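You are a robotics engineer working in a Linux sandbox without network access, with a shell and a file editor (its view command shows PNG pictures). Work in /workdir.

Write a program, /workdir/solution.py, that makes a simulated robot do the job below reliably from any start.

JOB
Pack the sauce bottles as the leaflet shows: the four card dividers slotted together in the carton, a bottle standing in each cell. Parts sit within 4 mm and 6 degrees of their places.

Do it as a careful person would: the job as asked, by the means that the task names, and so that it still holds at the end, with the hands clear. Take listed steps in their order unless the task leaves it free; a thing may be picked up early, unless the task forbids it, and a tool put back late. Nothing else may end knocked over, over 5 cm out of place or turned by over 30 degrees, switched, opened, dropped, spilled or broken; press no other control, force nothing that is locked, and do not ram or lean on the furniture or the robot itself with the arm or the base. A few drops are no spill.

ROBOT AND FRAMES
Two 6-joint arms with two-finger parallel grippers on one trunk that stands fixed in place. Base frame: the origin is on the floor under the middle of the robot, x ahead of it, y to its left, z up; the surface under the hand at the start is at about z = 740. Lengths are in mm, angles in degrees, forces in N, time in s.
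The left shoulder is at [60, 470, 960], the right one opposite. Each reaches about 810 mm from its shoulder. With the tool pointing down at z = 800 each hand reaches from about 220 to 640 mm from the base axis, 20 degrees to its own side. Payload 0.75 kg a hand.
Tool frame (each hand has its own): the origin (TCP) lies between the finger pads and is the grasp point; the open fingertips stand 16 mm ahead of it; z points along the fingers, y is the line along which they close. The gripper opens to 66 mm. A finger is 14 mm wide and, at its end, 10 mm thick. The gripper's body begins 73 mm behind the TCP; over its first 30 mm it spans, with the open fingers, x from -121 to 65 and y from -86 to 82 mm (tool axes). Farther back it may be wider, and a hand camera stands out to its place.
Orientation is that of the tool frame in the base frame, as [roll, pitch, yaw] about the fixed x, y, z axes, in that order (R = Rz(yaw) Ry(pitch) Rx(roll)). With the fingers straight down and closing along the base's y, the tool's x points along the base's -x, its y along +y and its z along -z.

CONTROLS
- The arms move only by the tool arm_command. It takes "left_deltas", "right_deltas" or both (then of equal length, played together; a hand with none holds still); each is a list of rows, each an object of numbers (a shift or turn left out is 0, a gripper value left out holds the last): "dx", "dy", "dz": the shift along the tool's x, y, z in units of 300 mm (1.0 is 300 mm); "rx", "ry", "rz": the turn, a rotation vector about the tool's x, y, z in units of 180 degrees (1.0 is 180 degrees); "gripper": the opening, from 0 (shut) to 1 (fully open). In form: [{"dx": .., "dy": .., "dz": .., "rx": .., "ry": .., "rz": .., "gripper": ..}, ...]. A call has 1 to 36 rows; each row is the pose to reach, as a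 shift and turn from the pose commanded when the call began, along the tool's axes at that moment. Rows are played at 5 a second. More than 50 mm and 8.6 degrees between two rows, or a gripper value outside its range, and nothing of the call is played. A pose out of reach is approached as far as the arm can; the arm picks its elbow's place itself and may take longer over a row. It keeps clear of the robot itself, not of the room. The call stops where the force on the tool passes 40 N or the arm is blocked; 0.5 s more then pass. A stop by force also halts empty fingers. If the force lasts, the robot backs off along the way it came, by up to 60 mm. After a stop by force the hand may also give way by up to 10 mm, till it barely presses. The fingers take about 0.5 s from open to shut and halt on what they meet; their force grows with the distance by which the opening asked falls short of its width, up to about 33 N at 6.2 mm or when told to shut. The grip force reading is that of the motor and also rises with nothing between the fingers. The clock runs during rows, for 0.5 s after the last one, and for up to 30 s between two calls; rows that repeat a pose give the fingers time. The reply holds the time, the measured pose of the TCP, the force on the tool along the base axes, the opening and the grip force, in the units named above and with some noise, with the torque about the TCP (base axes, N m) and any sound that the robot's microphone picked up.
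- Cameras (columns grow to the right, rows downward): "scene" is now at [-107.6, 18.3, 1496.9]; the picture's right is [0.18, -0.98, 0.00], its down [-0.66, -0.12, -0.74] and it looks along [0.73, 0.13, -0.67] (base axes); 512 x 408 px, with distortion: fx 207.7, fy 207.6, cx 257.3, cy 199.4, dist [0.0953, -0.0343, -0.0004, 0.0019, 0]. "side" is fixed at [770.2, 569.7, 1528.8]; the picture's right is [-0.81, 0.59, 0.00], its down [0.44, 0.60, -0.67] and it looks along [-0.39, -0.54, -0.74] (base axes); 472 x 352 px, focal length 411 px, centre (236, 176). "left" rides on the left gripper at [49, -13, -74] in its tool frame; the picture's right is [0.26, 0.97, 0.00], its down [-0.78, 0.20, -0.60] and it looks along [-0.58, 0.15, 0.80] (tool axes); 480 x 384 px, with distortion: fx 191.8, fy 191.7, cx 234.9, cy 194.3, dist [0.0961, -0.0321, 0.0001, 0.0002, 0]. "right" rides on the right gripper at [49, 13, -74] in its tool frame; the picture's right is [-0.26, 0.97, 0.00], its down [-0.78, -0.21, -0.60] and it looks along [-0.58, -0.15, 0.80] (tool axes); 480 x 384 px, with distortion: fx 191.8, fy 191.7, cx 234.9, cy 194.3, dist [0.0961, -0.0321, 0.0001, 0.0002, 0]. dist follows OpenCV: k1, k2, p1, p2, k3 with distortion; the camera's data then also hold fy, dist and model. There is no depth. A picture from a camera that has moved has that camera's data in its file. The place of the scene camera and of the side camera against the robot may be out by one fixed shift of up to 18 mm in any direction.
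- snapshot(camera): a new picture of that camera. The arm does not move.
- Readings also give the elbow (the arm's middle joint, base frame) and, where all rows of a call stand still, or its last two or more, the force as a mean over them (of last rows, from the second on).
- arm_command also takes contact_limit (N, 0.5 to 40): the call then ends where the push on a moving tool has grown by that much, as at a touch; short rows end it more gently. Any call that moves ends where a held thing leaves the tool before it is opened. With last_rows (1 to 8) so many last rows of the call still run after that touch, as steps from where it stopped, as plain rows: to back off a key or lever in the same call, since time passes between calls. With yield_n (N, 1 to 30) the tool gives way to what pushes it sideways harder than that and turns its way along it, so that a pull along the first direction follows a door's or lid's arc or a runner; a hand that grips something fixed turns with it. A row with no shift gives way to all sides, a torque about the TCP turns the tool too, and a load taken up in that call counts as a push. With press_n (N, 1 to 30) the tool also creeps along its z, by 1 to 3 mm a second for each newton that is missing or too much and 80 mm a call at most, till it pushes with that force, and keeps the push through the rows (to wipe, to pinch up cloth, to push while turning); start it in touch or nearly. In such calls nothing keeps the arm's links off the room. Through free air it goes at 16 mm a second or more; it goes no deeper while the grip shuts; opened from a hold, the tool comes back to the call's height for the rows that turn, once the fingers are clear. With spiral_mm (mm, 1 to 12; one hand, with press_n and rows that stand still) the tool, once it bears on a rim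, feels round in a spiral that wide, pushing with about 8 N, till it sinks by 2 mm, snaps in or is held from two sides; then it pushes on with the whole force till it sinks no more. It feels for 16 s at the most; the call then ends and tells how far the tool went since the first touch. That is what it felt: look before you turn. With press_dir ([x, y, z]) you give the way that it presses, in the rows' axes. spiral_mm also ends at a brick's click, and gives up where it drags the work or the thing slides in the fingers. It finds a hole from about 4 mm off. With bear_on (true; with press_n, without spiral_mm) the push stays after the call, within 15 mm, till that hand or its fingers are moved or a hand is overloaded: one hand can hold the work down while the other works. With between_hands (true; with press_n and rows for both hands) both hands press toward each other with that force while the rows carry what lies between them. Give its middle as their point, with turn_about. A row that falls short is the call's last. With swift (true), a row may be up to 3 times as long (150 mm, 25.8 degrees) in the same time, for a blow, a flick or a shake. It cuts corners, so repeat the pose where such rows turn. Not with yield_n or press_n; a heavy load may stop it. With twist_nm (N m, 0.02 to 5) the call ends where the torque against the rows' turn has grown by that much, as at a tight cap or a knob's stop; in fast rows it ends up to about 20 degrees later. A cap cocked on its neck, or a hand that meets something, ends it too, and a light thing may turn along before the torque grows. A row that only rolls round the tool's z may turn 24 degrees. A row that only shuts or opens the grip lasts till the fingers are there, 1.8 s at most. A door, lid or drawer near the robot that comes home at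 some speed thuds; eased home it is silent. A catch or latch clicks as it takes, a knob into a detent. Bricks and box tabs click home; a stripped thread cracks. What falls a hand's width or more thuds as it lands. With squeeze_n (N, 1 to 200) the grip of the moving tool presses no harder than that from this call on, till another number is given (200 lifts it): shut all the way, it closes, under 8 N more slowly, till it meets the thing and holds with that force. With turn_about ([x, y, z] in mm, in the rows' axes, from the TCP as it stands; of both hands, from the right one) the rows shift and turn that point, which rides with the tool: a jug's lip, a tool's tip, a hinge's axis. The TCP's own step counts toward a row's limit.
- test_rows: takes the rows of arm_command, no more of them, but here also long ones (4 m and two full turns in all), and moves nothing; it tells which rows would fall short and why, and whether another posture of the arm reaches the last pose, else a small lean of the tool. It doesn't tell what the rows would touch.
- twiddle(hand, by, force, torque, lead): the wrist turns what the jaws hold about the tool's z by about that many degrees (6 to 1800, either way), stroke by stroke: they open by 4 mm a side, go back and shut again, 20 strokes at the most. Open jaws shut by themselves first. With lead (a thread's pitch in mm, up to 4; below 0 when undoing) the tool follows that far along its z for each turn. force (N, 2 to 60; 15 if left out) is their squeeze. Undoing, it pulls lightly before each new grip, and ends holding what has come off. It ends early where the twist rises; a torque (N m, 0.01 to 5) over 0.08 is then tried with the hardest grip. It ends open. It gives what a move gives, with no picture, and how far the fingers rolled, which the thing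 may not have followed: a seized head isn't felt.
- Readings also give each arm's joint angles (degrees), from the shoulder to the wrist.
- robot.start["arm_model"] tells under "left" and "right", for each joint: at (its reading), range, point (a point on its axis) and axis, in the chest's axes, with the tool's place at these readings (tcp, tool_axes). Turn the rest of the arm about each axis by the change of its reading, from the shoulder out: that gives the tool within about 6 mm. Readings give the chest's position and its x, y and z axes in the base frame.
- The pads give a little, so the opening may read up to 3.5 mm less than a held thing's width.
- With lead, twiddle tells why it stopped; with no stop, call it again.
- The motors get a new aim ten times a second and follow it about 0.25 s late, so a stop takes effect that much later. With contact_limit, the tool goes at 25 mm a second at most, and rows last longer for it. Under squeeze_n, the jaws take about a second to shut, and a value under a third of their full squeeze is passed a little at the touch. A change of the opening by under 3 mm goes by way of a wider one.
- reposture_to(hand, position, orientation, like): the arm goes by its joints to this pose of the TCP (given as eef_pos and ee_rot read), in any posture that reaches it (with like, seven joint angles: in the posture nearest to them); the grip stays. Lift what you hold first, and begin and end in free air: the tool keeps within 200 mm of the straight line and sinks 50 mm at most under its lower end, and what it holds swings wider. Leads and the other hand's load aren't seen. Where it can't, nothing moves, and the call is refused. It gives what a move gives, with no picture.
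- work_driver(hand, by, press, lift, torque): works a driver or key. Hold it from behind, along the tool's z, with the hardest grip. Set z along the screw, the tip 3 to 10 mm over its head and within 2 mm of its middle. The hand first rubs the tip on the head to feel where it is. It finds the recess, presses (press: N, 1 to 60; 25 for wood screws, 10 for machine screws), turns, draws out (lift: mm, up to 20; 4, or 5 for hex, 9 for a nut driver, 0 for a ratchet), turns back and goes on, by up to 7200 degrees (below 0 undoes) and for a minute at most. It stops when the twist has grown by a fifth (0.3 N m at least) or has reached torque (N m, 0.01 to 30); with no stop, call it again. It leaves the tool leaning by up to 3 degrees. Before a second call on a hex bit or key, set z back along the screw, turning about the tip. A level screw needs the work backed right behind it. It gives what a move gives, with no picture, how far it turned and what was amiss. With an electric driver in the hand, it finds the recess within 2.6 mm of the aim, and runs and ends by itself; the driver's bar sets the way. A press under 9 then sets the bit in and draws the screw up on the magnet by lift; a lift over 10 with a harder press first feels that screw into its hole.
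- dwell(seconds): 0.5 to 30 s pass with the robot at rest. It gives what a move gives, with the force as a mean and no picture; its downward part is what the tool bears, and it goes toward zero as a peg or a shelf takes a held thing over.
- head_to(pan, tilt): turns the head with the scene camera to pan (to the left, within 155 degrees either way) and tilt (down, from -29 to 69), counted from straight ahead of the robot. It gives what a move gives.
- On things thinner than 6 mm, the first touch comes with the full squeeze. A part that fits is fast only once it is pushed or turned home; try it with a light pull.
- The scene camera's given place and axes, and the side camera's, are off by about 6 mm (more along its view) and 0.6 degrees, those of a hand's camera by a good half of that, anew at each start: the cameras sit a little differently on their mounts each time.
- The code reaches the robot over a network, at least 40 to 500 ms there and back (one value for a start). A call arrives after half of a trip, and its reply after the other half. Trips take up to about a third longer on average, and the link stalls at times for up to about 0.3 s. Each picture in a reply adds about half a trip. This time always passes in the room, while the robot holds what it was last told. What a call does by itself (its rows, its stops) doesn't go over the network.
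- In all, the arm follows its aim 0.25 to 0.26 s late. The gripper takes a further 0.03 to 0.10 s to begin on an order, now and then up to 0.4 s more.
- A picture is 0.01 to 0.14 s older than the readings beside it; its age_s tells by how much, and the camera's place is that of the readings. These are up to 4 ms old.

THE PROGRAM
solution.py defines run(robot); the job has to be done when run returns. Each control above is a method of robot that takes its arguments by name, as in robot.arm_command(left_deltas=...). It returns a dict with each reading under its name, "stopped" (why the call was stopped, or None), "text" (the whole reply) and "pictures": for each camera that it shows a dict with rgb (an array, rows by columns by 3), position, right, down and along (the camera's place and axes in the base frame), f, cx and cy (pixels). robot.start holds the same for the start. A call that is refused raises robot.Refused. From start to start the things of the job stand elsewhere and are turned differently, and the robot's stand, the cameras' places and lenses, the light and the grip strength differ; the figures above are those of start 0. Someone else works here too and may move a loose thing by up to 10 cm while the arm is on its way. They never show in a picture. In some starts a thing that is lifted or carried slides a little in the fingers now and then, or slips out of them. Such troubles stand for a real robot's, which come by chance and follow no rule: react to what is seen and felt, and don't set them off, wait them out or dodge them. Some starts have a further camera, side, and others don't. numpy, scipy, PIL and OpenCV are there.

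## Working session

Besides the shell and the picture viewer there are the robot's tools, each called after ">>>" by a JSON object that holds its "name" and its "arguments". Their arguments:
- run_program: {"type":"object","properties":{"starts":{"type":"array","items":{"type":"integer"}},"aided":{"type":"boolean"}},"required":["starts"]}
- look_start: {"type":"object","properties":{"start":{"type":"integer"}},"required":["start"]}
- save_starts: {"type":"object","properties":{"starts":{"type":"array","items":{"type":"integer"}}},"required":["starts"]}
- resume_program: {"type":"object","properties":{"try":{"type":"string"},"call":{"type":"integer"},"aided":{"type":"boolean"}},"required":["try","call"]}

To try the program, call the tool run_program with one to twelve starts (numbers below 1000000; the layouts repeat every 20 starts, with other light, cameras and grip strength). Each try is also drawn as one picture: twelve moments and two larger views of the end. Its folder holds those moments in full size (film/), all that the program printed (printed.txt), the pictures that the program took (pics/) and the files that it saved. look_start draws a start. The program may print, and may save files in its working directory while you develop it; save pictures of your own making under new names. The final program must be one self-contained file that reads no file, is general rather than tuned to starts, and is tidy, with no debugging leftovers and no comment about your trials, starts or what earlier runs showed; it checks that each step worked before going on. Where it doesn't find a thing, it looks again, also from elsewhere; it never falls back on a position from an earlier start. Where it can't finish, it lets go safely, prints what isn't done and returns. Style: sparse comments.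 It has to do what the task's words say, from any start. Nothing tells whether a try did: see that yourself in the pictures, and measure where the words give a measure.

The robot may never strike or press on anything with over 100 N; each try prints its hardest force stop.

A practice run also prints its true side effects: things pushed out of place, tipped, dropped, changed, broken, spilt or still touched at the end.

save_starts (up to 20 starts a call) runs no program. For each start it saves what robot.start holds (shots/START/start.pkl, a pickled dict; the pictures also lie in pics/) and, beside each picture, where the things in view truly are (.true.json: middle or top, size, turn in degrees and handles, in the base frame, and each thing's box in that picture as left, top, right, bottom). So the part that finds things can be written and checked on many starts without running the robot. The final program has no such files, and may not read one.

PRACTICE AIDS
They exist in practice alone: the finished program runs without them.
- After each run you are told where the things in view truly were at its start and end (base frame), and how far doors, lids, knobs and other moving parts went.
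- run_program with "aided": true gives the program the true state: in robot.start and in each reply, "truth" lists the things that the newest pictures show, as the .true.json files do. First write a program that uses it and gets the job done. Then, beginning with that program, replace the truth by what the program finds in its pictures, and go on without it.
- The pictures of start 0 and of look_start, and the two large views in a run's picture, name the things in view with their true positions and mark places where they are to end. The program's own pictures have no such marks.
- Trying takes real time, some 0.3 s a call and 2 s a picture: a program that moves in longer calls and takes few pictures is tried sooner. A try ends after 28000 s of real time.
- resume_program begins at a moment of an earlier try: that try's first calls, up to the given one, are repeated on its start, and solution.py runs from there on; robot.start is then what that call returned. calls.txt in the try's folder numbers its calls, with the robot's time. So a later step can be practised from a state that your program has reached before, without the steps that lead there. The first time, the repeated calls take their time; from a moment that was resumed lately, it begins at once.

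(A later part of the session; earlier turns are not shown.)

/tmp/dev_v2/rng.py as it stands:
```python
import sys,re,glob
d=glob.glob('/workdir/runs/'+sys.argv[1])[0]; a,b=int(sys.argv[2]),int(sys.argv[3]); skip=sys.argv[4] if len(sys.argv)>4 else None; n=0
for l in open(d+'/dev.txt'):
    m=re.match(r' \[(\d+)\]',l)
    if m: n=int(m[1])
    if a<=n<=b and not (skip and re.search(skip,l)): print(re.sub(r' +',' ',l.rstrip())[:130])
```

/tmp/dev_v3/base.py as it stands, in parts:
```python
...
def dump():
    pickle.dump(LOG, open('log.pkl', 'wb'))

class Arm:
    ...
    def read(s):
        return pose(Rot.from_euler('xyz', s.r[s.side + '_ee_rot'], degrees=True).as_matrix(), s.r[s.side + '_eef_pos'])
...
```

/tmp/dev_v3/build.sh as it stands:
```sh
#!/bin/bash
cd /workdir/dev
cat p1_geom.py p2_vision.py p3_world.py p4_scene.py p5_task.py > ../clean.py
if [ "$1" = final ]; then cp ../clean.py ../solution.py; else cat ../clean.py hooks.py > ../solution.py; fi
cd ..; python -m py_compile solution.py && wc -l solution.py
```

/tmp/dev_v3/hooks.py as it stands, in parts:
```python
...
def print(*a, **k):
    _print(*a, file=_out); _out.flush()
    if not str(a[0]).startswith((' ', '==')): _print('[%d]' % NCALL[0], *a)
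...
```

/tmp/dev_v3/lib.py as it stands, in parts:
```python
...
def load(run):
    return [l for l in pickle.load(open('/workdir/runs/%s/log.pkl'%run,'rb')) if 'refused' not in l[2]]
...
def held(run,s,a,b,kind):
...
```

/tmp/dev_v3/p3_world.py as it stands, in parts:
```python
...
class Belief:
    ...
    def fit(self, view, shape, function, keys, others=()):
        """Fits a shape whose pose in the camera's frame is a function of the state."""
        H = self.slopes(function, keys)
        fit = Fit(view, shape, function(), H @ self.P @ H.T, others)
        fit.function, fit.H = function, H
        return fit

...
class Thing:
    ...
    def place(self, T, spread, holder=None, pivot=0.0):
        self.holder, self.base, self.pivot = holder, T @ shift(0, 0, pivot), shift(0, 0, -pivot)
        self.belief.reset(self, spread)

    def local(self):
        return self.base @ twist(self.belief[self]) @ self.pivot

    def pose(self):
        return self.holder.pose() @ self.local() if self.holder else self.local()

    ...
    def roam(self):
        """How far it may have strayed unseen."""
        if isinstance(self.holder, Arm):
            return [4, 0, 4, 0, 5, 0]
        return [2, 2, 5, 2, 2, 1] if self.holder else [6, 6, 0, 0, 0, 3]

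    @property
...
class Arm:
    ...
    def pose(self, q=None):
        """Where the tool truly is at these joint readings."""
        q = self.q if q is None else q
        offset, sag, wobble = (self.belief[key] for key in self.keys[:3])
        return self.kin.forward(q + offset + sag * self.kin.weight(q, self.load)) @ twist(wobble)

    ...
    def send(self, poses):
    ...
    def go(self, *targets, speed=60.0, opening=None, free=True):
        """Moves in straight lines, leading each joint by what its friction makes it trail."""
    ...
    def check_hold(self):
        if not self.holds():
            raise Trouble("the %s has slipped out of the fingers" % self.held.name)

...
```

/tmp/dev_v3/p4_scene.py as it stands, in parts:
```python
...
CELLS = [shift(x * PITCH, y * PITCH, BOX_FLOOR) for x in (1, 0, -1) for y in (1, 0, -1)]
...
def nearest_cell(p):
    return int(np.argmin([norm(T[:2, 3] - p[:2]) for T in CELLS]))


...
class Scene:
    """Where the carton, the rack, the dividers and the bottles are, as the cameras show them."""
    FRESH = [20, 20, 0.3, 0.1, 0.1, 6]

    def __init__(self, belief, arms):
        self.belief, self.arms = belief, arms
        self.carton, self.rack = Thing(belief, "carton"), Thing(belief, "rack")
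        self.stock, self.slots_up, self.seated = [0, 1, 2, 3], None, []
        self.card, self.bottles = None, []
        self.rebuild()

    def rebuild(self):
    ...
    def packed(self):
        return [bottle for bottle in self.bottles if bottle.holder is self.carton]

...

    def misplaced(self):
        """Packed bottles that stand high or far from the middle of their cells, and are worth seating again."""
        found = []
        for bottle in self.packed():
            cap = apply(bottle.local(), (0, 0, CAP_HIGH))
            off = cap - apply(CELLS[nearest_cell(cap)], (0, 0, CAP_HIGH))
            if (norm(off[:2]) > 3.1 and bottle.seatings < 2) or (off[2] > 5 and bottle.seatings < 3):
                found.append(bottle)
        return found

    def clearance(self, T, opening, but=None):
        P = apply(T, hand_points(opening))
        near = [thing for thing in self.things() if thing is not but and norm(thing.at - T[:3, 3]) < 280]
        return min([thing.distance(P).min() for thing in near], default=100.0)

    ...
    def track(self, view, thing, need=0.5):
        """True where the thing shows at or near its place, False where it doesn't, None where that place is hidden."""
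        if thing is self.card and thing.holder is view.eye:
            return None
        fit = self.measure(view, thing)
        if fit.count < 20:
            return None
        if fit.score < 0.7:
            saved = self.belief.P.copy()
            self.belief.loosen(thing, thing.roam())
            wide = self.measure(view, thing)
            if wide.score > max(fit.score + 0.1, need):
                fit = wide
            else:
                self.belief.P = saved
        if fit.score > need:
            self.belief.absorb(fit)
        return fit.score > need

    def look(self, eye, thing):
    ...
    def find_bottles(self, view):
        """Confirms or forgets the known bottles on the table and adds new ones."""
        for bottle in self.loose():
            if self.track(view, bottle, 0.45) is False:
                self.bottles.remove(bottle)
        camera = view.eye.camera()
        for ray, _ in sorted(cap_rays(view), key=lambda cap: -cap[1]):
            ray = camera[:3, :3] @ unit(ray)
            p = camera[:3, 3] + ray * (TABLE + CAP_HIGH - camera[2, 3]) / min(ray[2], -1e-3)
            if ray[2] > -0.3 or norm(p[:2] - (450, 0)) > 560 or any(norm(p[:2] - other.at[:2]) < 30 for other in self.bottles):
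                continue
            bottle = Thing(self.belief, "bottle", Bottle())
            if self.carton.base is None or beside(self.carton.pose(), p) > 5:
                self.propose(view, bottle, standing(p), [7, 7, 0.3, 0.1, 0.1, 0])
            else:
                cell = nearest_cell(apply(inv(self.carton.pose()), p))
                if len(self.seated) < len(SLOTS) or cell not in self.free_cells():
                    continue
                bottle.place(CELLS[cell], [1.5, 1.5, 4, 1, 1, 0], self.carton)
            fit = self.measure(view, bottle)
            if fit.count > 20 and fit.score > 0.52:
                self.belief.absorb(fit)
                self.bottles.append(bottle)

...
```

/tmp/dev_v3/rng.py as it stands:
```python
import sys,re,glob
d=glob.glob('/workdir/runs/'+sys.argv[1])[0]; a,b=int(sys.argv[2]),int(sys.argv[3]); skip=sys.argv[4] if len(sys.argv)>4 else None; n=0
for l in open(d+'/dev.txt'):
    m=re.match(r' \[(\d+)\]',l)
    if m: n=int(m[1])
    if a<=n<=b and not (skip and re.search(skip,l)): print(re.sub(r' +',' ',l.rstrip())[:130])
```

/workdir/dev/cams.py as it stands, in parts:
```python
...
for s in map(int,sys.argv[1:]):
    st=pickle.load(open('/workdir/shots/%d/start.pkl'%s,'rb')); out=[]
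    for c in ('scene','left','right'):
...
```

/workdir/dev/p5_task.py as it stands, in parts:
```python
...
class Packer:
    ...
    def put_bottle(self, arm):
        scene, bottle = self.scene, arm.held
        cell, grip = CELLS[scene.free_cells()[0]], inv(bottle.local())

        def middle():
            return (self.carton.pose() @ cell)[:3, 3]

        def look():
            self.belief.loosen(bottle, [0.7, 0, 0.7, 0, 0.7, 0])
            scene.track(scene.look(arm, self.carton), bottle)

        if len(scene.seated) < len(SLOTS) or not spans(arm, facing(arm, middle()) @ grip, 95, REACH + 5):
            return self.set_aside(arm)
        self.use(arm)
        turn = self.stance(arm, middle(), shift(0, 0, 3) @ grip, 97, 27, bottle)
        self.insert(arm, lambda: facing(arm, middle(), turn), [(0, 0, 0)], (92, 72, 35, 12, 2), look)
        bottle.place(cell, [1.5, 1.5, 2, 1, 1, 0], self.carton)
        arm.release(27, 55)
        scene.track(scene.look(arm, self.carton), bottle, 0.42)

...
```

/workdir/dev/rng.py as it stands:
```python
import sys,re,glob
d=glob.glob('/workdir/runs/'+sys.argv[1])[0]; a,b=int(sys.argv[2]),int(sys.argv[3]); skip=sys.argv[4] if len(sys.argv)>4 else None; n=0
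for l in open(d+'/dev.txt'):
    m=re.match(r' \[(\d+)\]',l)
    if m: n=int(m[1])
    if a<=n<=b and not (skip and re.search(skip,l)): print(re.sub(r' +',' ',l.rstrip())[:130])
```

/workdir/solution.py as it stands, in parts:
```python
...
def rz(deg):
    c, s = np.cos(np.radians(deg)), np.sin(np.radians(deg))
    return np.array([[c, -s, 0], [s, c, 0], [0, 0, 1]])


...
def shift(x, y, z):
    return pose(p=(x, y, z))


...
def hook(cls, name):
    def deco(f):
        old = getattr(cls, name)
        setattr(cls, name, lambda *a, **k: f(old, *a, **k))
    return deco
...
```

```bash
cd /workdir; cat > dev/mov.py <<'E'
import sys,glob,pickle,numpy as np
from numpy.linalg import norm
for d in [d for a in sys.argv[1:] for d in sorted(glob.glob('/workdir/runs/'+a))]:
    try: log=[l for l in pickle.load(open(d+'/log.pkl','rb')) if 'refused' not in l[2]]
    except Exception: continue
    out=[]; known={}; 
    for n,(name,kw,r) in enumerate(log):
        tr=r.get('truth') or []
        tcp=[np.array(r[s+'_eef_pos']) for s in('left','right') if s+'_eef_pos' in r]
        if tcp: last=tcp
        box=[t['centre'] for t in tr if 'carton' in t['name']]
        for t in tr:
            c=np.array(t['centre']); k=t['name']
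            if 'lead' in k or 'card' in k: continue
            if 'sauce' in k and (c[2]>790): continue
            K=known.setdefault(k,[])
            if not K or min(norm(c-o) for o in K)>12:
                if n>5 and min(norm(c[:2]-p[:2])+max(p[2]-860,0) for p in last)>(40 if 'sauce' in k else 110): out.append('%s%s@%d t%.0f'%(k[-7:],c[:2].astype(int).tolist(),n,r.get('time_s',0)))
                K.append(c)
    if out: print(d.split('/')[-1],out)
E
python dev/mov.py '009*' '01*' '02*' | cut -c1-260
```

```text
009_start0 [' carton[461, 103]@12 t24', ' bottle[284, 101]@12 t24', ' bottle[368, -113]@12 t24', ' bottle[311, 16]@12 t24', ' bottle[373, -236]@12 t24', ' bottle[630, -180]@12 t24', ' bottle[440, -192]@12 t24', ' bottle[323, 175]@12 t24', ' bottle[526, -102]@1
009_start1 [' carton[442, 62]@13 t20', ' bottle[404, -85]@13 t20', ' bottle[456, -209]@13 t20', ' bottle[326, -66]@13 t20', ' bottle[325, 190]@13 t20', ' bottle[389, -150]@13 t20', ' bottle[284, 32]@13 t20', ' bottle[325, -141]@13 t20', ' bottle[576, 43]@13 t2
009_start2 ['leaflet[770, 23]@7 t25']
009_start4 [' carton[368, -32]@12 t21', ' bottle[508, -86]@12 t21', ' bottle[601, -91]@12 t21', ' bottle[408, -294]@12 t21', ' bottle[499, -201]@12 t21', ' bottle[290, -260]@12 t21', ' bottle[399, -201]@12 t21', ' bottle[292, -353]@12 t21', ' bottle[579, -194]
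009_start5 [' carton[426, 126]@13 t21', ' bottle[391, -137]@13 t21', ' bottle[607, 208]@13 t21', ' bottle[328, -26]@13 t21', ' bottle[296, 198]@13 t21', ' bottle[617, -168]@13 t21', ' bottle[513, -73]@13 t21', ' bottle[532, -152]@13 t21', ' bottle[592, 133]@13
009_start7 ['leaflet[737, 161]@16 t30']
009_start8 ['leaflet[745, -51]@17 t31', 'el plug[484, 371]@84 t114']
009_start9 ['leaflet[742, 0]@16 t35']
010_start10 [' carton[372, 44]@12 t21', ' bottle[379, -143]@12 t21', ' bottle[466, -197]@12 t21', ' bottle[489, -92]@12 t21', ' bottle[695, -224]@12 t21', ' bottle[405, -274]@12 t21', ' bottle[580, -129]@12 t21', ' bottle[309, -139]@12 t21', ' bottle[557, -258
010_start11 [' carton[451, -66]@30 t62', 'leaflet[817, -71]@44 t84']
010_start12 ['leaflet[752, 70]@16 t36']
010_start13 ['el plug[484, 418]@6 t0', 'leaflet[740, 89]@7 t21']
010_start14 ['leaflet[764, 102]@16 t31']
010_start15 [' carton[408, 48]@12 t21', ' bottle[544, 48]@12 t21', ' bottle[307, -157]@12 t21', ' bottle[513, -237]@12 t21', ' bottle[589, -255]@12 t21', ' bottle[285, -307]@12 t21', ' bottle[399, -101]@12 t21', ' bottle[424, -246]@12 t21', ' bottle[303, -229]
010_start16 ['leaflet[727, 99]@16 t34', 'el plug[484, 471]@97 t154']
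010_start17 [' carton[430, 1]@12 t20', ' bottle[435, -123]@12 t20', ' bottle[457, -274]@12 t20', ' bottle[359, -265]@12 t20', ' bottle[352, -138]@12 t20', ' bottle[290, -129]@12 t20', ' bottle[566, -161]@12 t20', ' bottle[298, 16]@12 t20', ' bottle[567, 37]@12
010_start18 ['leaflet[797, 84]@33 t62', 'el plug[534, 371]@80 t119']
010_start19 ['leaflet[751, 31]@50 t108', 'el plug[484, 321]@107 t198']
012_start16 ['leaflet[727, 99]@16 t34', 'el plug[484, 471]@76 t122']
013_start1021 [' carton[442, 62]@12 t19', ' bottle[404, -85]@12 t19', ' bottle[456, -209]@12 t19', ' bottle[326, -66]@12 t19', ' bottle[325, 190]@12 t19', ' bottle[389, -150]@12 t19', ' bottle[284, 32]@12 t19', ' bottle[325, -141]@12 t19', ' bottle[576, 43]@12
013_start20 [' carton[461, 103]@12 t24', ' bottle[284, 101]@12 t24', ' bottle[368, -113]@12 t24', ' bottle[311, 16]@12 t24', ' bottle[373, -236]@12 t24', ' bottle[630, -180]@12 t24', ' bottle[440, -192]@12 t24', ' bottle[323, 175]@12 t24', ' bottle[526, -102]@
013_start2042 ['leaflet[770, 23]@8 t27']
013_start3063 ['leaflet[738, 118]@16 t34']
013_start36 ['el plug[484, 471]@82 t111']
013_start4084 [' carton[368, -32]@12 t18', ' bottle[508, -86]@12 t18', ' bottle[601, -91]@12 t18', ' bottle[408, -294]@12 t18', ' bottle[499, -201]@12 t18', ' bottle[290, -260]@12 t18', ' bottle[399, -201]@12 t18', ' bottle[292, -353]@12 t18', ' bottle[579, -1
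013_start5105 [' carton[426, 126]@12 t22', ' bottle[391, -137]@12 t22', ' bottle[607, 208]@12 t22', ' bottle[328, -27]@12 t22', ' bottle[296, 198]@12 t22', ' bottle[617, -169]@12 t22', ' bottle[513, -73]@12 t22', ' bottle[532, -153]@12 t22', ' bottle[592, 132]
013_start56 ['leaflet[727, 99]@22 t52', 'el plug[484, 471]@92 t141']
013_start6126 ['leaflet[767, 21]@18 t33', 'el plug[484, 371]@60 t85']
013_start7147 ['leaflet[737, 161]@20 t34']
015_start20 [' carton[461, 103]@12 t23', ' bottle[284, 101]@12 t23', ' bottle[368, -113]@12 t23', ' bottle[311, 16]@12 t23', ' bottle[373, -236]@12 t23', ' bottle[630, -180]@12 t23', ' bottle[440, -192]@12 t23', ' bottle[323, 175]@12 t23', ' bottle[526, -102]@
020_start10210 [' carton[372, 44]@12 t22', ' bottle[379, -143]@12 t22', ' bottle[466, -197]@12 t22', ' bottle[489, -92]@12 t22', ' bottle[695, -224]@12 t22', ' bottle[405, -274]@12 t22', ' bottle[580, -129]@12 t22', ' bottle[309, -139]@12 t22', ' bottle[557, -
020_start13273 ['leaflet[740, 89]@7 t24']
020_start14294 ['leaflet[764, 102]@16 t31']
020_start15318 ['leaflet[797, 84]@35 t71', 'el plug[534, 371]@79 t131']
020_start155 [' carton[408, 48]@12 t23', ' bottle[543, 48]@12 t23', ' bottle[307, -157]@12 t23', ' bottle[513, -237]@12 t23', ' bottle[589, -255]@12 t23', ' bottle[285, -306]@12 t23', ' bottle[399, -101]@12 t23', ' bottle[424, -246]@12 t23', ' bottle[303, -229
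020_start16339 ['leaflet[751, 31]@57 t114', 'el plug[484, 321]@112 t199']
020_start204 [' carton[368, -32]@12 t20', ' bottle[508, -86]@12 t20', ' bottle[601, -91]@12 t20', ' bottle[408, -294]@12 t20', ' bottle[499, -201]@12 t20', ' bottle[290, -260]@12 t20', ' bottle[399, -201]@12 t20', ' bottle[292, -353]@12 t20', ' bottle[579, -19
020_start317 [' carton[430, 1]@12 t21', ' bottle[435, -123]@12 t21', ' bottle[457, -274]@12 t21', ' bottle[359, -265]@12 t21', ' bottle[352, -138]@12 t21', ' bottle[290, -129]@12 t21', ' bottle[566, -161]@12 t21', ' bottle[298, 16]@12 t21', ' bottle[567, 37]@1
020_start8168 ['leaflet[745, -51]@16 t36', 'el plug[484, 371]@82 t143']
021_start11231 ['leaflet[817, -71]@44 t90', 'el plug[534, 321]@83 t0']
022_start11231 ['leaflet[817, -71]@45 t91', 'el plug[534, 321]@89 t169']
023_start10210 [' carton[372, 44]@12 t22', ' bottle[379, -143]@12 t22', ' bottle[466, -197]@12 t22', ' bottle[489, -92]@12 t22', ' bottle[695, -224]@12 t22', ' bottle[405, -274]@12 t22', ' bottle[580, -129]@12 t22', ' bottle[309, -139]@12 t22', ' bottle[557, -
```

```bash
cd /workdir; python - <<'E'
import glob,re,numpy as np
sc=[];ev=[]
for d in sorted(glob.glob('runs/01[235]*')+glob.glob('runs/02*')):
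    step='';lines=open(d+'/dev.txt').read().split('\n'); held=None; n=0
    for l in lines:
        if l.startswith('=='): step=l.split()[1]
        m=re.match(r' \[(\d+)\] view (\w+)',l)
        if m: eye=m[2]; n=int(m[1])
        m=re.match(r'     bottle +\[(.*?)\] sc ([\d.]+) n +(\d+)',l)
        if m and step in('survey','set_down','draw_carton') and float(m[1].split()[2])<742 and int(m[3])>=20: sc.append((float(m[2]),eye,step,d[5:],n,m[1],m[3]))
        m=re.match(r' \[(\d+)\] (\w) grip (\S+) gap ([\d.]+)',l)
        if m: held=(m[2],float(m[4]),int(m[1])) if m[3]=='0' else None
        m=re.match(r' \[(\d+)\] (\w) go .* gap ([\d.]+)',l)
        if m and held and m[2]==held[0] and abs(float(m[3])-held[1])>0.7 and step!='draw_carton': ev.append((d[5:],step,held[1],float(m[3]),int(m[1])-held[2])); held=None
print(len(sc)); print(*sorted(sc)[:14],sep='\n'); print(*ev,sep='\n')
E
```

```text
612
(0.0, 'right', 'draw_carton', '021_start11231', 59, ' 720. -270.  740.', '32')
(0.02, 'right', 'draw_carton', '021_start11231', 61, ' 720. -270.  740.', '37')
(0.07, 'right', 'draw_carton', '021_start11231', 61, ' 740. -158.  740.', '89')
(0.07, 'scene', 'survey', '013_start2042', 164, '424. 253. 740.', '142')
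(0.07, 'scene', 'survey', '021_start11231', 57, ' 720. -270.  740.', '178')
(0.08, 'right', 'draw_carton', '021_start11231', 59, ' 665. -215.  740.', '121')
(0.08, 'right', 'draw_carton', '021_start11231', 59, ' 707. -221.  740.', '169')
(0.08, 'right', 'set_down', '013_start2042', 337, ' 596. -143.  740.', '101')
(0.08, 'scene', 'survey', '013_start2042', 149, '428. 251. 740.', '139')
(0.08, 'scene', 'survey', '021_start11231', 57, ' 720. -270.  740.', '179')
(0.09, 'right', 'draw_carton', '020_start15318', 9, '682.  14. 740.', '159')
(0.09, 'right', 'draw_carton', '020_start15318', 9, '752.  38. 740.', '116')
(0.09, 'right', 'draw_carton', '020_start15318', 11, '683.  29. 740.', '99')
(0.09, 'right', 'draw_carton', '021_start11231', 59, ' 720. -270.  740.', '69')
('012_start16', 'take_bottle', 20.8, 22.3, 1)
('013_start1021', 'take_bottle', 20.8, 0.3, 1)
('013_start2042', 'take_bottle', 20.7, 0.1, 1)
('013_start2042', 'take_bottle', 20.9, 0.0, 1)
('013_start36', 'take_bottle', 21.1, 0.1, 1)
('015_start20', 'take_bottle', 21.0, 0.0, 1)
('020_start10210', 'take_bottle', 21.0, 0.1, 1)
('020_start8168', 'put_bottle', 21.2, 20.4, 13)
('023_start10210', 'take_card', 2.1, 2.9, 1)
```

```bash
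cd /workdir; grep -n "gap 2.9" runs/023_start10210/dev.txt | head -3; python - <<'E'
import re
L=open('/workdir/runs/023_start10210/dev.txt').read().split('\n')
i=[k for k,l in enumerate(L) if 'gap 2.9' in l][0]
print('\n'.join(l[:120] for l in L[i-3:i+22]))
E
python dev/rng.py 023_start10210 111 117 | cut -c1-130
python - <<'E'
import glob,re,numpy as np,pickle
real=[];ghost=[]
for d in sorted(glob.glob('/workdir/runs/013*')+glob.glob('/workdir/runs/02*')):
    log=[l for l in pickle.load(open(d+'/log.pkl','rb')) if 'refused' not in l[2]]
    step=''; best={}
    for l in open(d+'/dev.txt').read().split('\n'):
        if l.startswith('=='): step=l.split()[1]
        m=re.match(r' \[(\d+)\] view (\w+)',l)
        if m: eye=m[2]; n=int(m[1])
        m=re.match(r'     bottle +\[(.*?)\] sc ([\d.]+) n +(\d+)',l)
        if m and step in('survey','set_down','draw_carton') and float(m[1].split()[2])<742 and int(m[3])>=20:
            k=(n,m[1],eye); best[k]=max(best.get(k,(0,0)),(float(m[2]),int(m[3])))
    for (n,p,eye),(s,c) in best.items():
        T=[t['centre'] for l in log[max(n-3,0):n+12] for t in l[2].get('truth',[]) if 'sauce' in t['name']]
        if not T: continue
        p=np.array(p.split(),float); dd=np.linalg.norm(np.array(T)[:,:2]-p[:2],axis=1).min()
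        (real if dd<35 else ghost).append((s,c,eye,d[14:],n,p[:2].tolist()))
print(len(real),*sorted(real)[:10],sep='\n'); print(len(ghost),*sorted(ghost)[-8:],sep='\n')
E
```

```text
158: [86] l go [419. 230. 784.] miss [-0.7 -0.3 -1. ] 0.4deg gap 2.9 F [-1. -0. -5.]
     rack     [352. 224. 740.] sc 0.88 n 275 d [ 0.3 -0.1 -0.   0.1 -0.1 -0.1]
 [84] l go [419. 229. 816.] miss [ 0.5 -0.1 -0.4] 0.4deg gap 27.9 F [ 1. -0.  3.]
 [85] l grip 0 gap 2.1
 [86] l go [419. 230. 784.] miss [-0.7 -0.3 -1. ] 0.4deg gap 2.9 F [-1. -0. -5.]
 [87] l go [418. 229. 866.] miss [-0.6 -0.   0.1] 0.2deg gap 2.0 F [ 1.  0. -5.]
== put_card [] t=136
 [88] l go [371.  23. 866.] miss [-0.9 -1.5 -0.8] 0.7deg gap 2.0 F [-5. 10. -2.]
 [89] view left
     carton   [372.  46. 740.] sc 0.84 n 610 d [-0.1 -0.7 -0.6 -0.  -0.   0.4]
 [90] view right
     carton   [372.  46. 740.] sc 0.88 n 504 d [ 0.1 -0.  -0.  -0.  -0.  -0. ]
     divider  [370.  22. 866.] sc 0.73 n 146 d [-2.3 -0.   1.6 -0.1  1.1 -0.1]
 [91] l go [371.  23. 856.] miss [-1.1 -0.6 -1.4] 0.4deg gap 2.0 F [ 1. -0.  2.]
 [92] l go [371.  23. 834.] miss [-0.6 -0.7  0.2] 0.3deg gap 2.0 F [ 1. -0.  3.]
 [93] view left
     carton   [372.  46. 740.] sc 0.83 n 564 d [-0.4 -0.3  0.2 -0.   0.   0. ]
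 [94] view right
     carton   [372.  46. 740.] sc 0.83 n 426 d [-0.1 -0.  -0.1 -0.   0.   0. ]
     divider  [370.  22. 834.] sc 0.77 n 105 d [-0.8 -0.1 -0.4 -0.1 -0.1 -0.1]
 [95] l go [371.  23. 834.] miss [-0.4 -0.4  0.8] 0.1deg gap 2.0 F [-4.  9. -1.]
 [96] l go [371.  23. 817.] miss [ 0.1  0.3 -0.2] 0.2deg gap 2.0 F [ 1. -1.  4.]
 [97] l go [371.  23. 796.] miss [ 0.8  0.2 -0.1] 0.2deg gap 2.0 F [ 0. -0.  3.]
 [98] l go [371.  23. 777.] miss [ 0.2  0.8 -0.4] 0.4deg gap 2.0 F [ 1. -1.  4.]
 [99] l go [371.  23. 756.] miss [ 0.6  0.6 -0.4] 0.3deg gap 2.0 F [0. 1. 2.]
 [100] l go [371.  23. 745.] miss [-1.3 -0.4  0.3] 0.4deg gap 2.0 F [ 0. -2.  3.]
 [111] r go [560. -23. 831.] miss [-0.2 -1.1 -0.7] 0.3deg gap 42.0 F [-10. -9. 2.]
 [112] r grip 0 gap 20.7
 [113] r go [560. -23. 778.] miss [-2.7 -0.5 -4.8] 0.5deg gap 20.7 F [-0. 0. -6.]
 [114] r go [559. -21. 866.] miss [ -2.8 -1.8 -12.2] 1.3deg gap 20.7 F [-7. -7. -5.]
== put_bottle ['right'] t=178
 [115] r go [558. -22. 866.] miss [-0.4 -1.2 -4.8] 0.6deg gap 20.7 F [14. 13. 0.]
 [116] r go [421. 95. 866.] miss [-2.7 -0.1 -1. ] 0.5deg gap 20.7 F [ -9. -15. -4.]
 [117] view right
 carton [374. 48. 740.] sc 0.90 n 128 d [ 1.4 -2.1 2. -0. -0.4 -0.1]
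 bottle [418. 96. 863.] sc 0.83 n 109 d [-0.1 0.3 1.2 0.1 0.1 0. ]
473
(0.54, 174, 'scene', '013_start56', 4, [275.0, -217.0])
(0.56, 176, 'scene', '013_start56', 4, [338.0, -79.0])
(0.57, 69, 'right', '021_start11231', 43, [615.0, -342.0])
(0.59, 176, 'scene', '013_start56', 4, [340.0, -190.0])
(0.6, 37, 'left', '013_start20', 99, [599.0, -171.0])
(0.62, 162, 'right', '013_start56', 6, [344.0, -194.0])
(0.63, 174, 'scene', '020_start9189', 4, [296.0, 74.0])
(0.65, 177, 'scene', '013_start56', 4, [439.0, -58.0])
(0.69, 177, 'scene', '013_start2042', 149, [316.0, -296.0])
(0.69, 177, 'scene', '013_start6126', 4, [334.0, -153.0])
89
(0.81, 179, 'scene', '013_start20', 91, [249.0, 109.0])
(0.84, 177, 'scene', '013_start20', 91, [287.0, 185.0])
(0.85, 176, 'scene', '013_start20', 54, [287.0, 184.0])
(0.85, 177, 'scene', '013_start20', 73, [287.0, 184.0])
(0.85, 177, 'scene', '013_start20', 82, [287.0, 184.0])
(0.85, 180, 'scene', '013_start20', 4, [489.0, -99.0])
(0.86, 176, 'scene', '013_start20', 64, [287.0, 185.0])
(0.89, 180, 'scene', '013_start20', 4, [590.0, -175.0])
```

```bash
cd /workdir; python - <<'E'
import re
def rep(f,a,b):
    s=open(f).read(); assert s.count(a)==1,(f,a,s.count(a)); open(f,'w').write(s.replace(a,b))
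rep('dev/p4_scene.py',"        return fit.score > need\n","        return bool(fit.score > need)\n")
rep('dev/p3_world.py',"        return [2, 2, 5, 2, 2, 1] if self.holder else [6, 6, 0, 0, 0, 3]\n","""        if self.holder:
            return [2, 2, 0, 0, 0, 0] if isinstance(self.shape, Bottle) else [2, 2, 5, 2, 2, 1]
        return [6, 6, 0, 0, 0, 3]
""")
rep('dev/p4_scene.py',"bottle.place(CELLS[cell], [1.5, 1.5, 4, 1, 1, 0], self.carton)","bottle.place(CELLS[cell], self.SEATED, self.carton)")
rep('dev/p4_scene.py',"    FRESH = [20, 20, 0.3, 0.1, 0.1, 6]\n","    FRESH, SEATED = [20, 20, 0.3, 0.1, 0.1, 6], [1.5, 1.5, 0.3, 0.2, 0.2, 0]\n")
rep('dev/p5_task.py',"bottle.place(cell, [1.5, 1.5, 2, 1, 1, 0], self.carton)","bottle.place(cell, scene.SEATED, self.carton)")
s=open('dev/p4_scene.py').read()
a=s.index("    def misplaced(self):"); b=s.index("    def clearance(self")
s=s[:a]+'''    def misplaced(self):
        """Packed bottles that show far from the middle of their cells, and are worth seating again."""
        spots = [(bottle, bottle.local()[:3, 3]) for bottle in self.packed() if bottle.seatings < 3]
        return [bottle for bottle, p in spots if norm((p - CELLS[nearest_cell(p)][:3, 3])[:2]) > 2.9 + 0.4 * bottle.seatings]

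'''+s[b:]
open('dev/p4_scene.py','w').write(s)
open('dev/faults.py','w').write('''

# ---- fault injection (development only) ----
import collections
COUNT = collections.Counter()
def due(tag):
    COUNT[tag] += 1
    return FAULTS.get((tag, COUNT[tag]))
def nudge(thing, d):
    print('FAULT belief of', thing.name, 'moved', d)
    p = thing.at
    thing.base = shift(*p) @ shift(d[0], d[1], 0) @ pose(rz(d[2])) @ shift(*-p) @ thing.base
def drop(arm, h):
    print('FAULT drop', arm.held.name, h)
    if h: arm.go(shift(0, 0, h) @ arm.pose(), speed=45)
    arm.opening = arm.held_gap + 5; arm.send([arm.command] * 2)
    arm.go(shift(0, 0, 20) @ arm.pose(), speed=45)
    arm.opening = 0; arm.send([arm.command] * 3)
@hook(Packer, 'take_bottle')
def _(old, s, arm, bottle, lean):
    d = due('bottle')
    if d: nudge(bottle, d)
    return old(s, arm, bottle, lean)
@hook(Packer, 'take_card')
def _(old, s):
    d = due('rack')
    if d: nudge(s.rack, d)
    return old(s)
@hook(Packer, 'insert')
def _(old, s, arm, *a):
    d = due('carton')
    if d: nudge(s.carton, d)
    return old(s, arm, *a)
@hook(Packer, 'lower')
def _(old, s, arm, T, *a):
    d = due('lower')
    if d:
        nudge(s.carton, d); T = shift(d[0], d[1], 0) @ T
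    d = due('lowdrop')
    if d is not None: drop(arm, 0)
    return old(s, arm, T, *a)
@hook(Arm, 'lift')
def _(old, s):
    d = due('lift ' + s.held.name)
    if d: drop(s, d); s.check_hold()
    return old(s)
_run2 = run
def run(robot):
    global FAULTS
    key = min(PLAN, key=lambda k: norm(np.subtract(robot.start['left_eef_pos'], HANDS[k])))
    FAULTS = PLAN[key]
    _run2(robot)
''')
import pickle,json
H={k:pickle.load(open('shots/%d/start.pkl'%k,'rb'))['left_eef_pos'] for k in range(20)}
json.dump({k:[float(x) for x in v] for k,v in H.items()},open('dev/hands.json','w'))
print(H[11], pickle.load(open('runs/022_start11231/log.pkl','rb'))[0][2]['left_eef_pos'])
E
cat > dev/fb.sh <<'E'
#!/bin/bash
# fb.sh 'PLAN dict' : dev build with fault injection
cd /workdir; dev/build.sh >/dev/null; cat dev/faults.py >> solution.py
python -c "import json;print('HANDS =',{int(k):v for k,v in json.load(open('dev/hands.json')).items()})" >> solution.py
echo "PLAN = $1" >> solution.py; python -m py_compile solution.py && echo ok
E
chmod +x dev/fb.sh
dev/fb.sh "{3:{('rack',2):(60,60,10),('carton',3):(-50,70,10),('bottle',1):(70,50,0),('carton',7):(40,-80,-12),('bottle',6):(-30,-30,0)}}"
```

```text
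[342.4, 84.5, 982.4] [287.2, 30.4, 1038.5]
ok
```

>>> {"name": "run_program", "arguments": {"starts": [3], "aided": true}}

```text
start 3: the program ran to its end; ended at 639 s after 364 calls; force stops 0; side effects: none; picture: runs/024_start3/film.png
truly, at the start (base frame, mm): bottle carton middle [443.0, 36.0, 792.0], turned 97.0 degrees; card divider middle [438.0, 271.0, 786.0], turned -102.0 degrees; card divider middle [482.0, 261.0, 786.0], turned -102.0 degrees; card divider middle [526.0, 252.0, 786.0], turned -102.0 degrees; card divider middle [570.0, 242.0, 786.0], turned -102.0 degrees; sauce bottle middle [292.0, -114.0, 788.0], turned 79.0 degrees; sauce bottle middle [473.0, -104.0, 788.0], turned -7.0 degrees; sauce bottle middle [282.0, -36.0, 788.0], turned -19.0 degrees; sauce bottle middle [317.0, 164.0, 788.0], turned -103.0 degrees; sauce bottle middle [307.0, 98.0, 788.0], turned -174.0 degrees; sauce bottle middle [486.0, -194.0, 788.0], turned -57.0 degrees; sauce bottle middle [356.0, -248.0, 788.0], turned 16.0 degrees; sauce bottle middle [513.0, -269.0, 788.0], turned 124.0 degrees; sauce bottle middle [389.0, -117.0, 788.0], turned 87.0 degrees; divider holder middle [504.0, 256.0, 755.0], turned -102.0 degrees; lock lead middle [368.0, 444.0, 743.0]
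truly, at the end (base frame, mm): bottle carton middle [440.0, 38.0, 792.0], turned 96.0 degrees; card divider middle [463.0, 40.0, 784.0], turned -83.0 degrees; card divider middle [418.0, 35.0, 784.0], turned -84.0 degrees; card divider middle [438.0, 60.0, 784.0], turned 6.0 degrees; card divider middle [443.0, 15.0, 784.0], turned 6.0 degrees; sauce bottle middle [480.0, 88.0, 792.0], turned 86.0 degrees; sauce bottle middle [394.0, 31.0, 792.0], turned -11.0 degrees; sauce bottle middle [485.0, 43.0, 792.0], turned 3.0 degrees; sauce bottle middle [435.0, 83.0, 792.0], turned -118.0 degrees; sauce bottle middle [400.0, -12.0, 792.0], turned -127.0 degrees; sauce bottle middle [390.0, 79.0, 792.0], turned -31.0 degrees; sauce bottle middle [439.0, 38.0, 792.0], turned 33.0 degrees; sauce bottle middle [447.0, -8.0, 792.0], turned 170.0 degrees; sauce bottle middle [490.0, -2.0, 792.0], turned 88.0 degrees; lock lead middle [368.0, 444.0, 743.0]; lock lead middle [368.0, 540.0, 743.0]
[37] FAULT belief of rack moved (60, 60, 10)
[69] FAULT belief of carton moved (-50, 70, 10)
[72] Trouble: the carton isn't where it was.
[125] FAULT belief of bottle moved (70, 50, 0)
[129] Trouble: the bottle isn't where it was.
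[166] FAULT belief of carton moved (40, -80, -12)
[168] Trouble: the carton isn't where it was.
[239] FAULT belief of bottle moved (-30, -30, 0)
[242] Trouble: the bottle isn't where it was.
[363] Done: four dividers and nine bottles are in the carton.
```

```bash
cd /workdir; dev/fb.sh "{6:{('lift divider',1):22,('lift divider',4):26,('lift bottle',1):25,('lift bottle',3):35,('lift bottle',5):50},7:{('lift divider',1):32},8:{('lift divider',3):38},9:{('lower',1):(12,8,3),('lower',12):(25,-15,0),('lower',27):(20,-18,0),('lowdrop',20):1}}"
```

```text
ok
```

>>> {"name": "run_program", "arguments": {"starts": [6,7,8,9], "aided": true}}

```text
start 6: the program ran to its end; ended at 573 s after 399 calls; force stops 0; side effects: none; picture: runs/025_start6/film.png
truly, at the start (base frame, mm): bottle carton middle [417.0, 15.0, 792.0], turned -79.0 degrees; card divider middle [336.0, 201.0, 786.0], turned -82.0 degrees; card divider middle [380.0, 206.0, 786.0], turned -82.0 degrees; card divider middle [425.0, 212.0, 786.0], turned -82.0 degrees; card divider middle [469.0, 218.0, 786.0], turned -82.0 degrees; sauce bottle middle [414.0, -162.0, 788.0], turned 97.0 degrees; sauce bottle middle [391.0, -256.0, 788.0], turned 144.0 degrees; sauce bottle middle [477.0, -340.0, 788.0], turned -92.0 degrees; sauce bottle middle [538.0, -286.0, 788.0], turned -111.0 degrees; sauce bottle middle [330.0, -359.0, 788.0], turned -174.0 degrees; sauce bottle middle [561.0, -134.0, 788.0], turned -96.0 degrees; sauce bottle middle [346.0, -155.0, 788.0], turned -180.0 degrees; sauce bottle middle [280.0, -215.0, 788.0], turned 40.0 degrees; sauce bottle middle [484.0, -191.0, 788.0], turned 40.0 degrees; divider holder middle [402.0, 209.0, 755.0], turned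 -82.0 degrees; lock lead middle [368.0, 394.0, 743.0]
truly, at the end (base frame, mm): bottle carton middle [415.0, 19.0, 792.0], turned -79.0 degrees; card divider middle [437.0, 24.0, 784.0], turned -79.0 degrees; card divider middle [392.0, 14.0, 784.0], turned -79.0 degrees; card divider middle [410.0, 42.0, 784.0], turned 11.0 degrees; card divider middle [419.0, -4.0, 784.0], turned 11.0 degrees; sauce bottle middle [405.0, 65.0, 792.0], turned 113.0 degrees; sauce bottle middle [379.0, -36.0, 792.0], turned 105.0 degrees; sauce bottle middle [360.0, 55.0, 792.0], turned -69.0 degrees; sauce bottle middle [415.0, 19.0, 792.0], turned -78.0 degrees; sauce bottle middle [369.0, 9.0, 792.0], turned -158.0 degrees; sauce bottle middle [449.0, 73.0, 792.0], turned -76.0 degrees; sauce bottle middle [469.0, -18.0, 792.0], turned -159.0 degrees; sauce bottle middle [459.0, 29.0, 792.0], turned 43.0 degrees; sauce bottle middle [423.0, -27.0, 792.0], turned 77.0 degrees; lock lead middle [368.0, 394.0, 743.0]; lock lead middle [368.0, 490.0, 743.0]
[12] FAULT drop divider 22
[16] Trouble: the divider has slipped out of the fingers.
[83] FAULT drop divider 26
[87] Trouble: the divider has slipped out of the fingers.
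[154] FAULT drop bottle 25
[158] Trouble: the bottle has slipped out of the fingers.
[190] FAULT drop bottle 35
[194] Trouble: the bottle has slipped out of the fingers.
[232] FAULT drop bottle 50
[236] Trouble: the bottle has slipped out of the fingers.
[398] Done: four dividers and nine bottles are in the carton.

start 7: the program ran to its end; ended at 462 s after 333 calls; force stops 0; side effects: none; picture: runs/025_start7/film.png
truly, at the start (base frame, mm): bottle carton middle [461.0, 49.0, 792.0], turned -90.0 degrees; card divider middle [377.0, 216.0, 786.0], turned -65.0 degrees; card divider middle [418.0, 235.0, 786.0], turned -65.0 degrees; card divider middle [459.0, 254.0, 786.0], turned -65.0 degrees; card divider middle [500.0, 272.0, 786.0], turned -65.0 degrees; sauce bottle middle [304.0, -98.0, 788.0], turned -155.0 degrees; sauce bottle middle [346.0, -265.0, 788.0], turned -116.0 degrees; sauce bottle middle [492.0, -229.0, 788.0], turned 95.0 degrees; sauce bottle middle [284.0, -24.0, 788.0], turned 2.0 degrees; sauce bottle middle [552.0, -114.0, 788.0], turned 164.0 degrees; sauce bottle middle [298.0, -200.0, 788.0], turned 18.0 degrees; sauce bottle middle [303.0, 53.0, 788.0], turned -168.0 degrees; sauce bottle middle [578.0, 79.0, 788.0], turned -8.0 degrees; sauce bottle middle [420.0, -141.0, 788.0], turned -21.0 degrees; divider holder middle [438.0, 244.0, 755.0], turned -65.0 degrees; lock lead middle [368.0, 444.0, 743.0]
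truly, at the end (base frame, mm): bottle carton middle [458.0, 50.0, 792.0], turned -90.0 degrees; card divider middle [481.0, 50.0, 784.0], turned -90.0 degrees; card divider middle [435.0, 50.0, 784.0], turned -90.0 degrees; card divider middle [458.0, 73.0, 784.0], turned 0.0 degrees; card divider middle [458.0, 27.0, 784.0], turned 0.0 degrees; sauce bottle middle [503.0, 49.0, 792.0], turned -130.0 degrees; sauce bottle middle [411.0, 52.0, 792.0], turned -115.0 degrees; sauce bottle middle [412.0, 4.0, 792.0], turned 160.0 degrees; sauce bottle middle [456.0, 95.0, 792.0], turned 6.0 degrees; sauce bottle middle [457.0, 49.0, 792.0], turned -179.0 degrees; sauce bottle middle [458.0, 4.0, 792.0], turned 41.0 degrees; sauce bottle middle [502.0, 95.0, 792.0], turned -168.0 degrees; sauce bottle middle [410.0, 96.0, 792.0], turned -98.0 degrees; sauce bottle middle [505.0, 3.0, 792.0], turned 4.0 degrees; lock lead middle [368.0, 444.0, 743.0]; lock lead middle [368.0, 540.0, 743.0]
[12] FAULT drop divider 32
[16] Trouble: the divider has slipped out of the fingers.
[332] Done: four dividers and nine bottles are in the carton.

start 8: the program ran to its end; ended at 556 s after 394 calls; force stops 0; side effects: none; picture: runs/025_start8/film.png
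truly, at the start (base frame, mm): bottle carton middle [477.0, 13.0, 792.0], turned 89.0 degrees; card divider middle [287.0, 209.0, 786.0], turned -84.0 degrees; card divider middle [331.0, 214.0, 786.0], turned -84.0 degrees; card divider middle [376.0, 219.0, 786.0], turned -84.0 degrees; card divider middle [421.0, 224.0, 786.0], turned -84.0 degrees; sauce bottle middle [440.0, -124.0, 788.0], turned 161.0 degrees; sauce bottle middle [340.0, -197.0, 788.0], turned -172.0 degrees; sauce bottle middle [349.0, -45.0, 788.0], turned -2.0 degrees; sauce bottle middle [639.0, -312.0, 788.0], turned -93.0 degrees; sauce bottle middle [299.0, 23.0, 788.0], turned 165.0 degrees; sauce bottle middle [559.0, -144.0, 788.0], turned 149.0 degrees; sauce bottle middle [542.0, -235.0, 788.0], turned -6.0 degrees; sauce bottle middle [367.0, -290.0, 788.0], turned 143.0 degrees; sauce bottle middle [290.0, -103.0, 788.0], turned -105.0 degrees; divider holder middle [354.0, 216.0, 755.0], turned -84.0 degrees; lock lead middle [368.0, 394.0, 743.0]
truly, at the end (base frame, mm): bottle carton middle [475.0, 14.0, 792.0], turned 89.0 degrees; card divider middle [497.0, 13.0, 784.0], turned -91.0 degrees; card divider middle [451.0, 14.0, 784.0], turned -91.0 degrees; card divider middle [475.0, 36.0, 784.0], turned -1.0 degrees; card divider middle [474.0, -9.0, 784.0], turned -1.0 degrees; sauce bottle middle [473.0, -32.0, 792.0], turned -175.0 degrees; sauce bottle middle [475.0, 14.0, 792.0], turned -167.0 degrees; sauce bottle middle [522.0, 60.0, 792.0], turned 18.0 degrees; sauce bottle middle [427.0, 15.0, 792.0], turned -16.0 degrees; sauce bottle middle [427.0, 62.0, 792.0], turned 119.0 degrees; sauce bottle middle [426.0, -30.0, 792.0], turned -134.0 degrees;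 sauce bottle middle [521.0, 13.0, 792.0], turned 14.0 degrees; sauce bottle middle [520.0, -34.0, 792.0], turned 177.0 degrees; sauce bottle middle [475.0, 60.0, 792.0], turned -102.0 degrees; lock lead middle [368.0, 394.0, 743.0]; lock lead middle [368.0, 490.0, 743.0]
[64] FAULT drop divider 38
[68] Trouble: the divider has slipped out of the fingers.
[393] Done: four dividers and nine bottles are in the carton.

start 9: the program ran to its end; ended at 578 s after 339 calls; force stops 0; side effects: none; picture: runs/025_start9/film.png
truly, at the start (base frame, mm): bottle carton middle [412.0, 97.0, 792.0], turned -92.0 degrees; card divider middle [422.0, 336.0, 786.0], turned -99.0 degrees; card divider middle [467.0, 329.0, 786.0], turned -99.0 degrees; card divider middle [511.0, 322.0, 786.0], turned -99.0 degrees; card divider middle [556.0, 315.0, 786.0], turned -99.0 degrees; sauce bottle middle [587.0, -191.0, 788.0], turned -98.0 degrees; sauce bottle middle [364.0, -212.0, 788.0], turned 147.0 degrees; sauce bottle middle [487.0, -237.0, 788.0], turned 22.0 degrees; sauce bottle middle [313.0, -149.0, 788.0], turned -92.0 degrees; sauce bottle middle [286.0, 61.0, 788.0], turned 68.0 degrees; sauce bottle middle [445.0, -72.0, 788.0], turned -167.0 degrees; sauce bottle middle [576.0, -61.0, 788.0], turned -16.0 degrees; sauce bottle middle [511.0, -81.0, 788.0], turned -136.0 degrees; sauce bottle middle [567.0, 90.0, 788.0], turned 121.0 degrees; divider holder middle [489.0, 325.0, 755.0], turned -99.0 degrees; barrel plug middle [484.0, 471.0, 746.0], turned -90.0 degrees
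truly, at the end (base frame, mm): bottle carton middle [465.0, 82.0, 792.0], turned -89.0 degrees; card divider middle [487.0, 82.0, 784.0], turned -89.0 degrees; card divider middle [442.0, 82.0, 784.0], turned -89.0 degrees; card divider middle [465.0, 105.0, 784.0], turned 0.0 degrees; card divider middle [465.0, 59.0, 784.0], turned 0.0 degrees; sauce bottle middle [513.0, 37.0, 792.0], turned -56.0 degrees; sauce bottle middle [419.0, 36.0, 792.0], turned 161.0 degrees; sauce bottle middle [419.0, 81.0, 792.0], turned 71.0 degrees; sauce bottle middle [465.0, 128.0, 792.0], turned -3.0 degrees; sauce bottle middle [510.0, 131.0, 792.0], turned 136.0 degrees; sauce bottle middle [419.0, 127.0, 792.0], turned -95.0 degrees; sauce bottle middle [467.0, 81.0, 792.0], turned 0.0 degrees; sauce bottle middle [466.0, 35.0, 792.0], turned -104.0 degrees; sauce bottle middle [513.0, 80.0, 792.0], turned 118.0 degrees; lock lead middle [368.0, 494.0, 743.0]; divider holder middle [486.0, 326.0, 755.0], turned -99.0 degrees
[22] FAULT belief of carton moved (12, 8, 3)
[80] FAULT belief of carton moved (25, -15, 0)
[114] FAULT drop divider 0
[119] Trouble: the divider has slipped out of the fingers.
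[170] FAULT belief of carton moved (20, -18, 0)
[338] Done: four dividers and nine bottles are in the carton.
```

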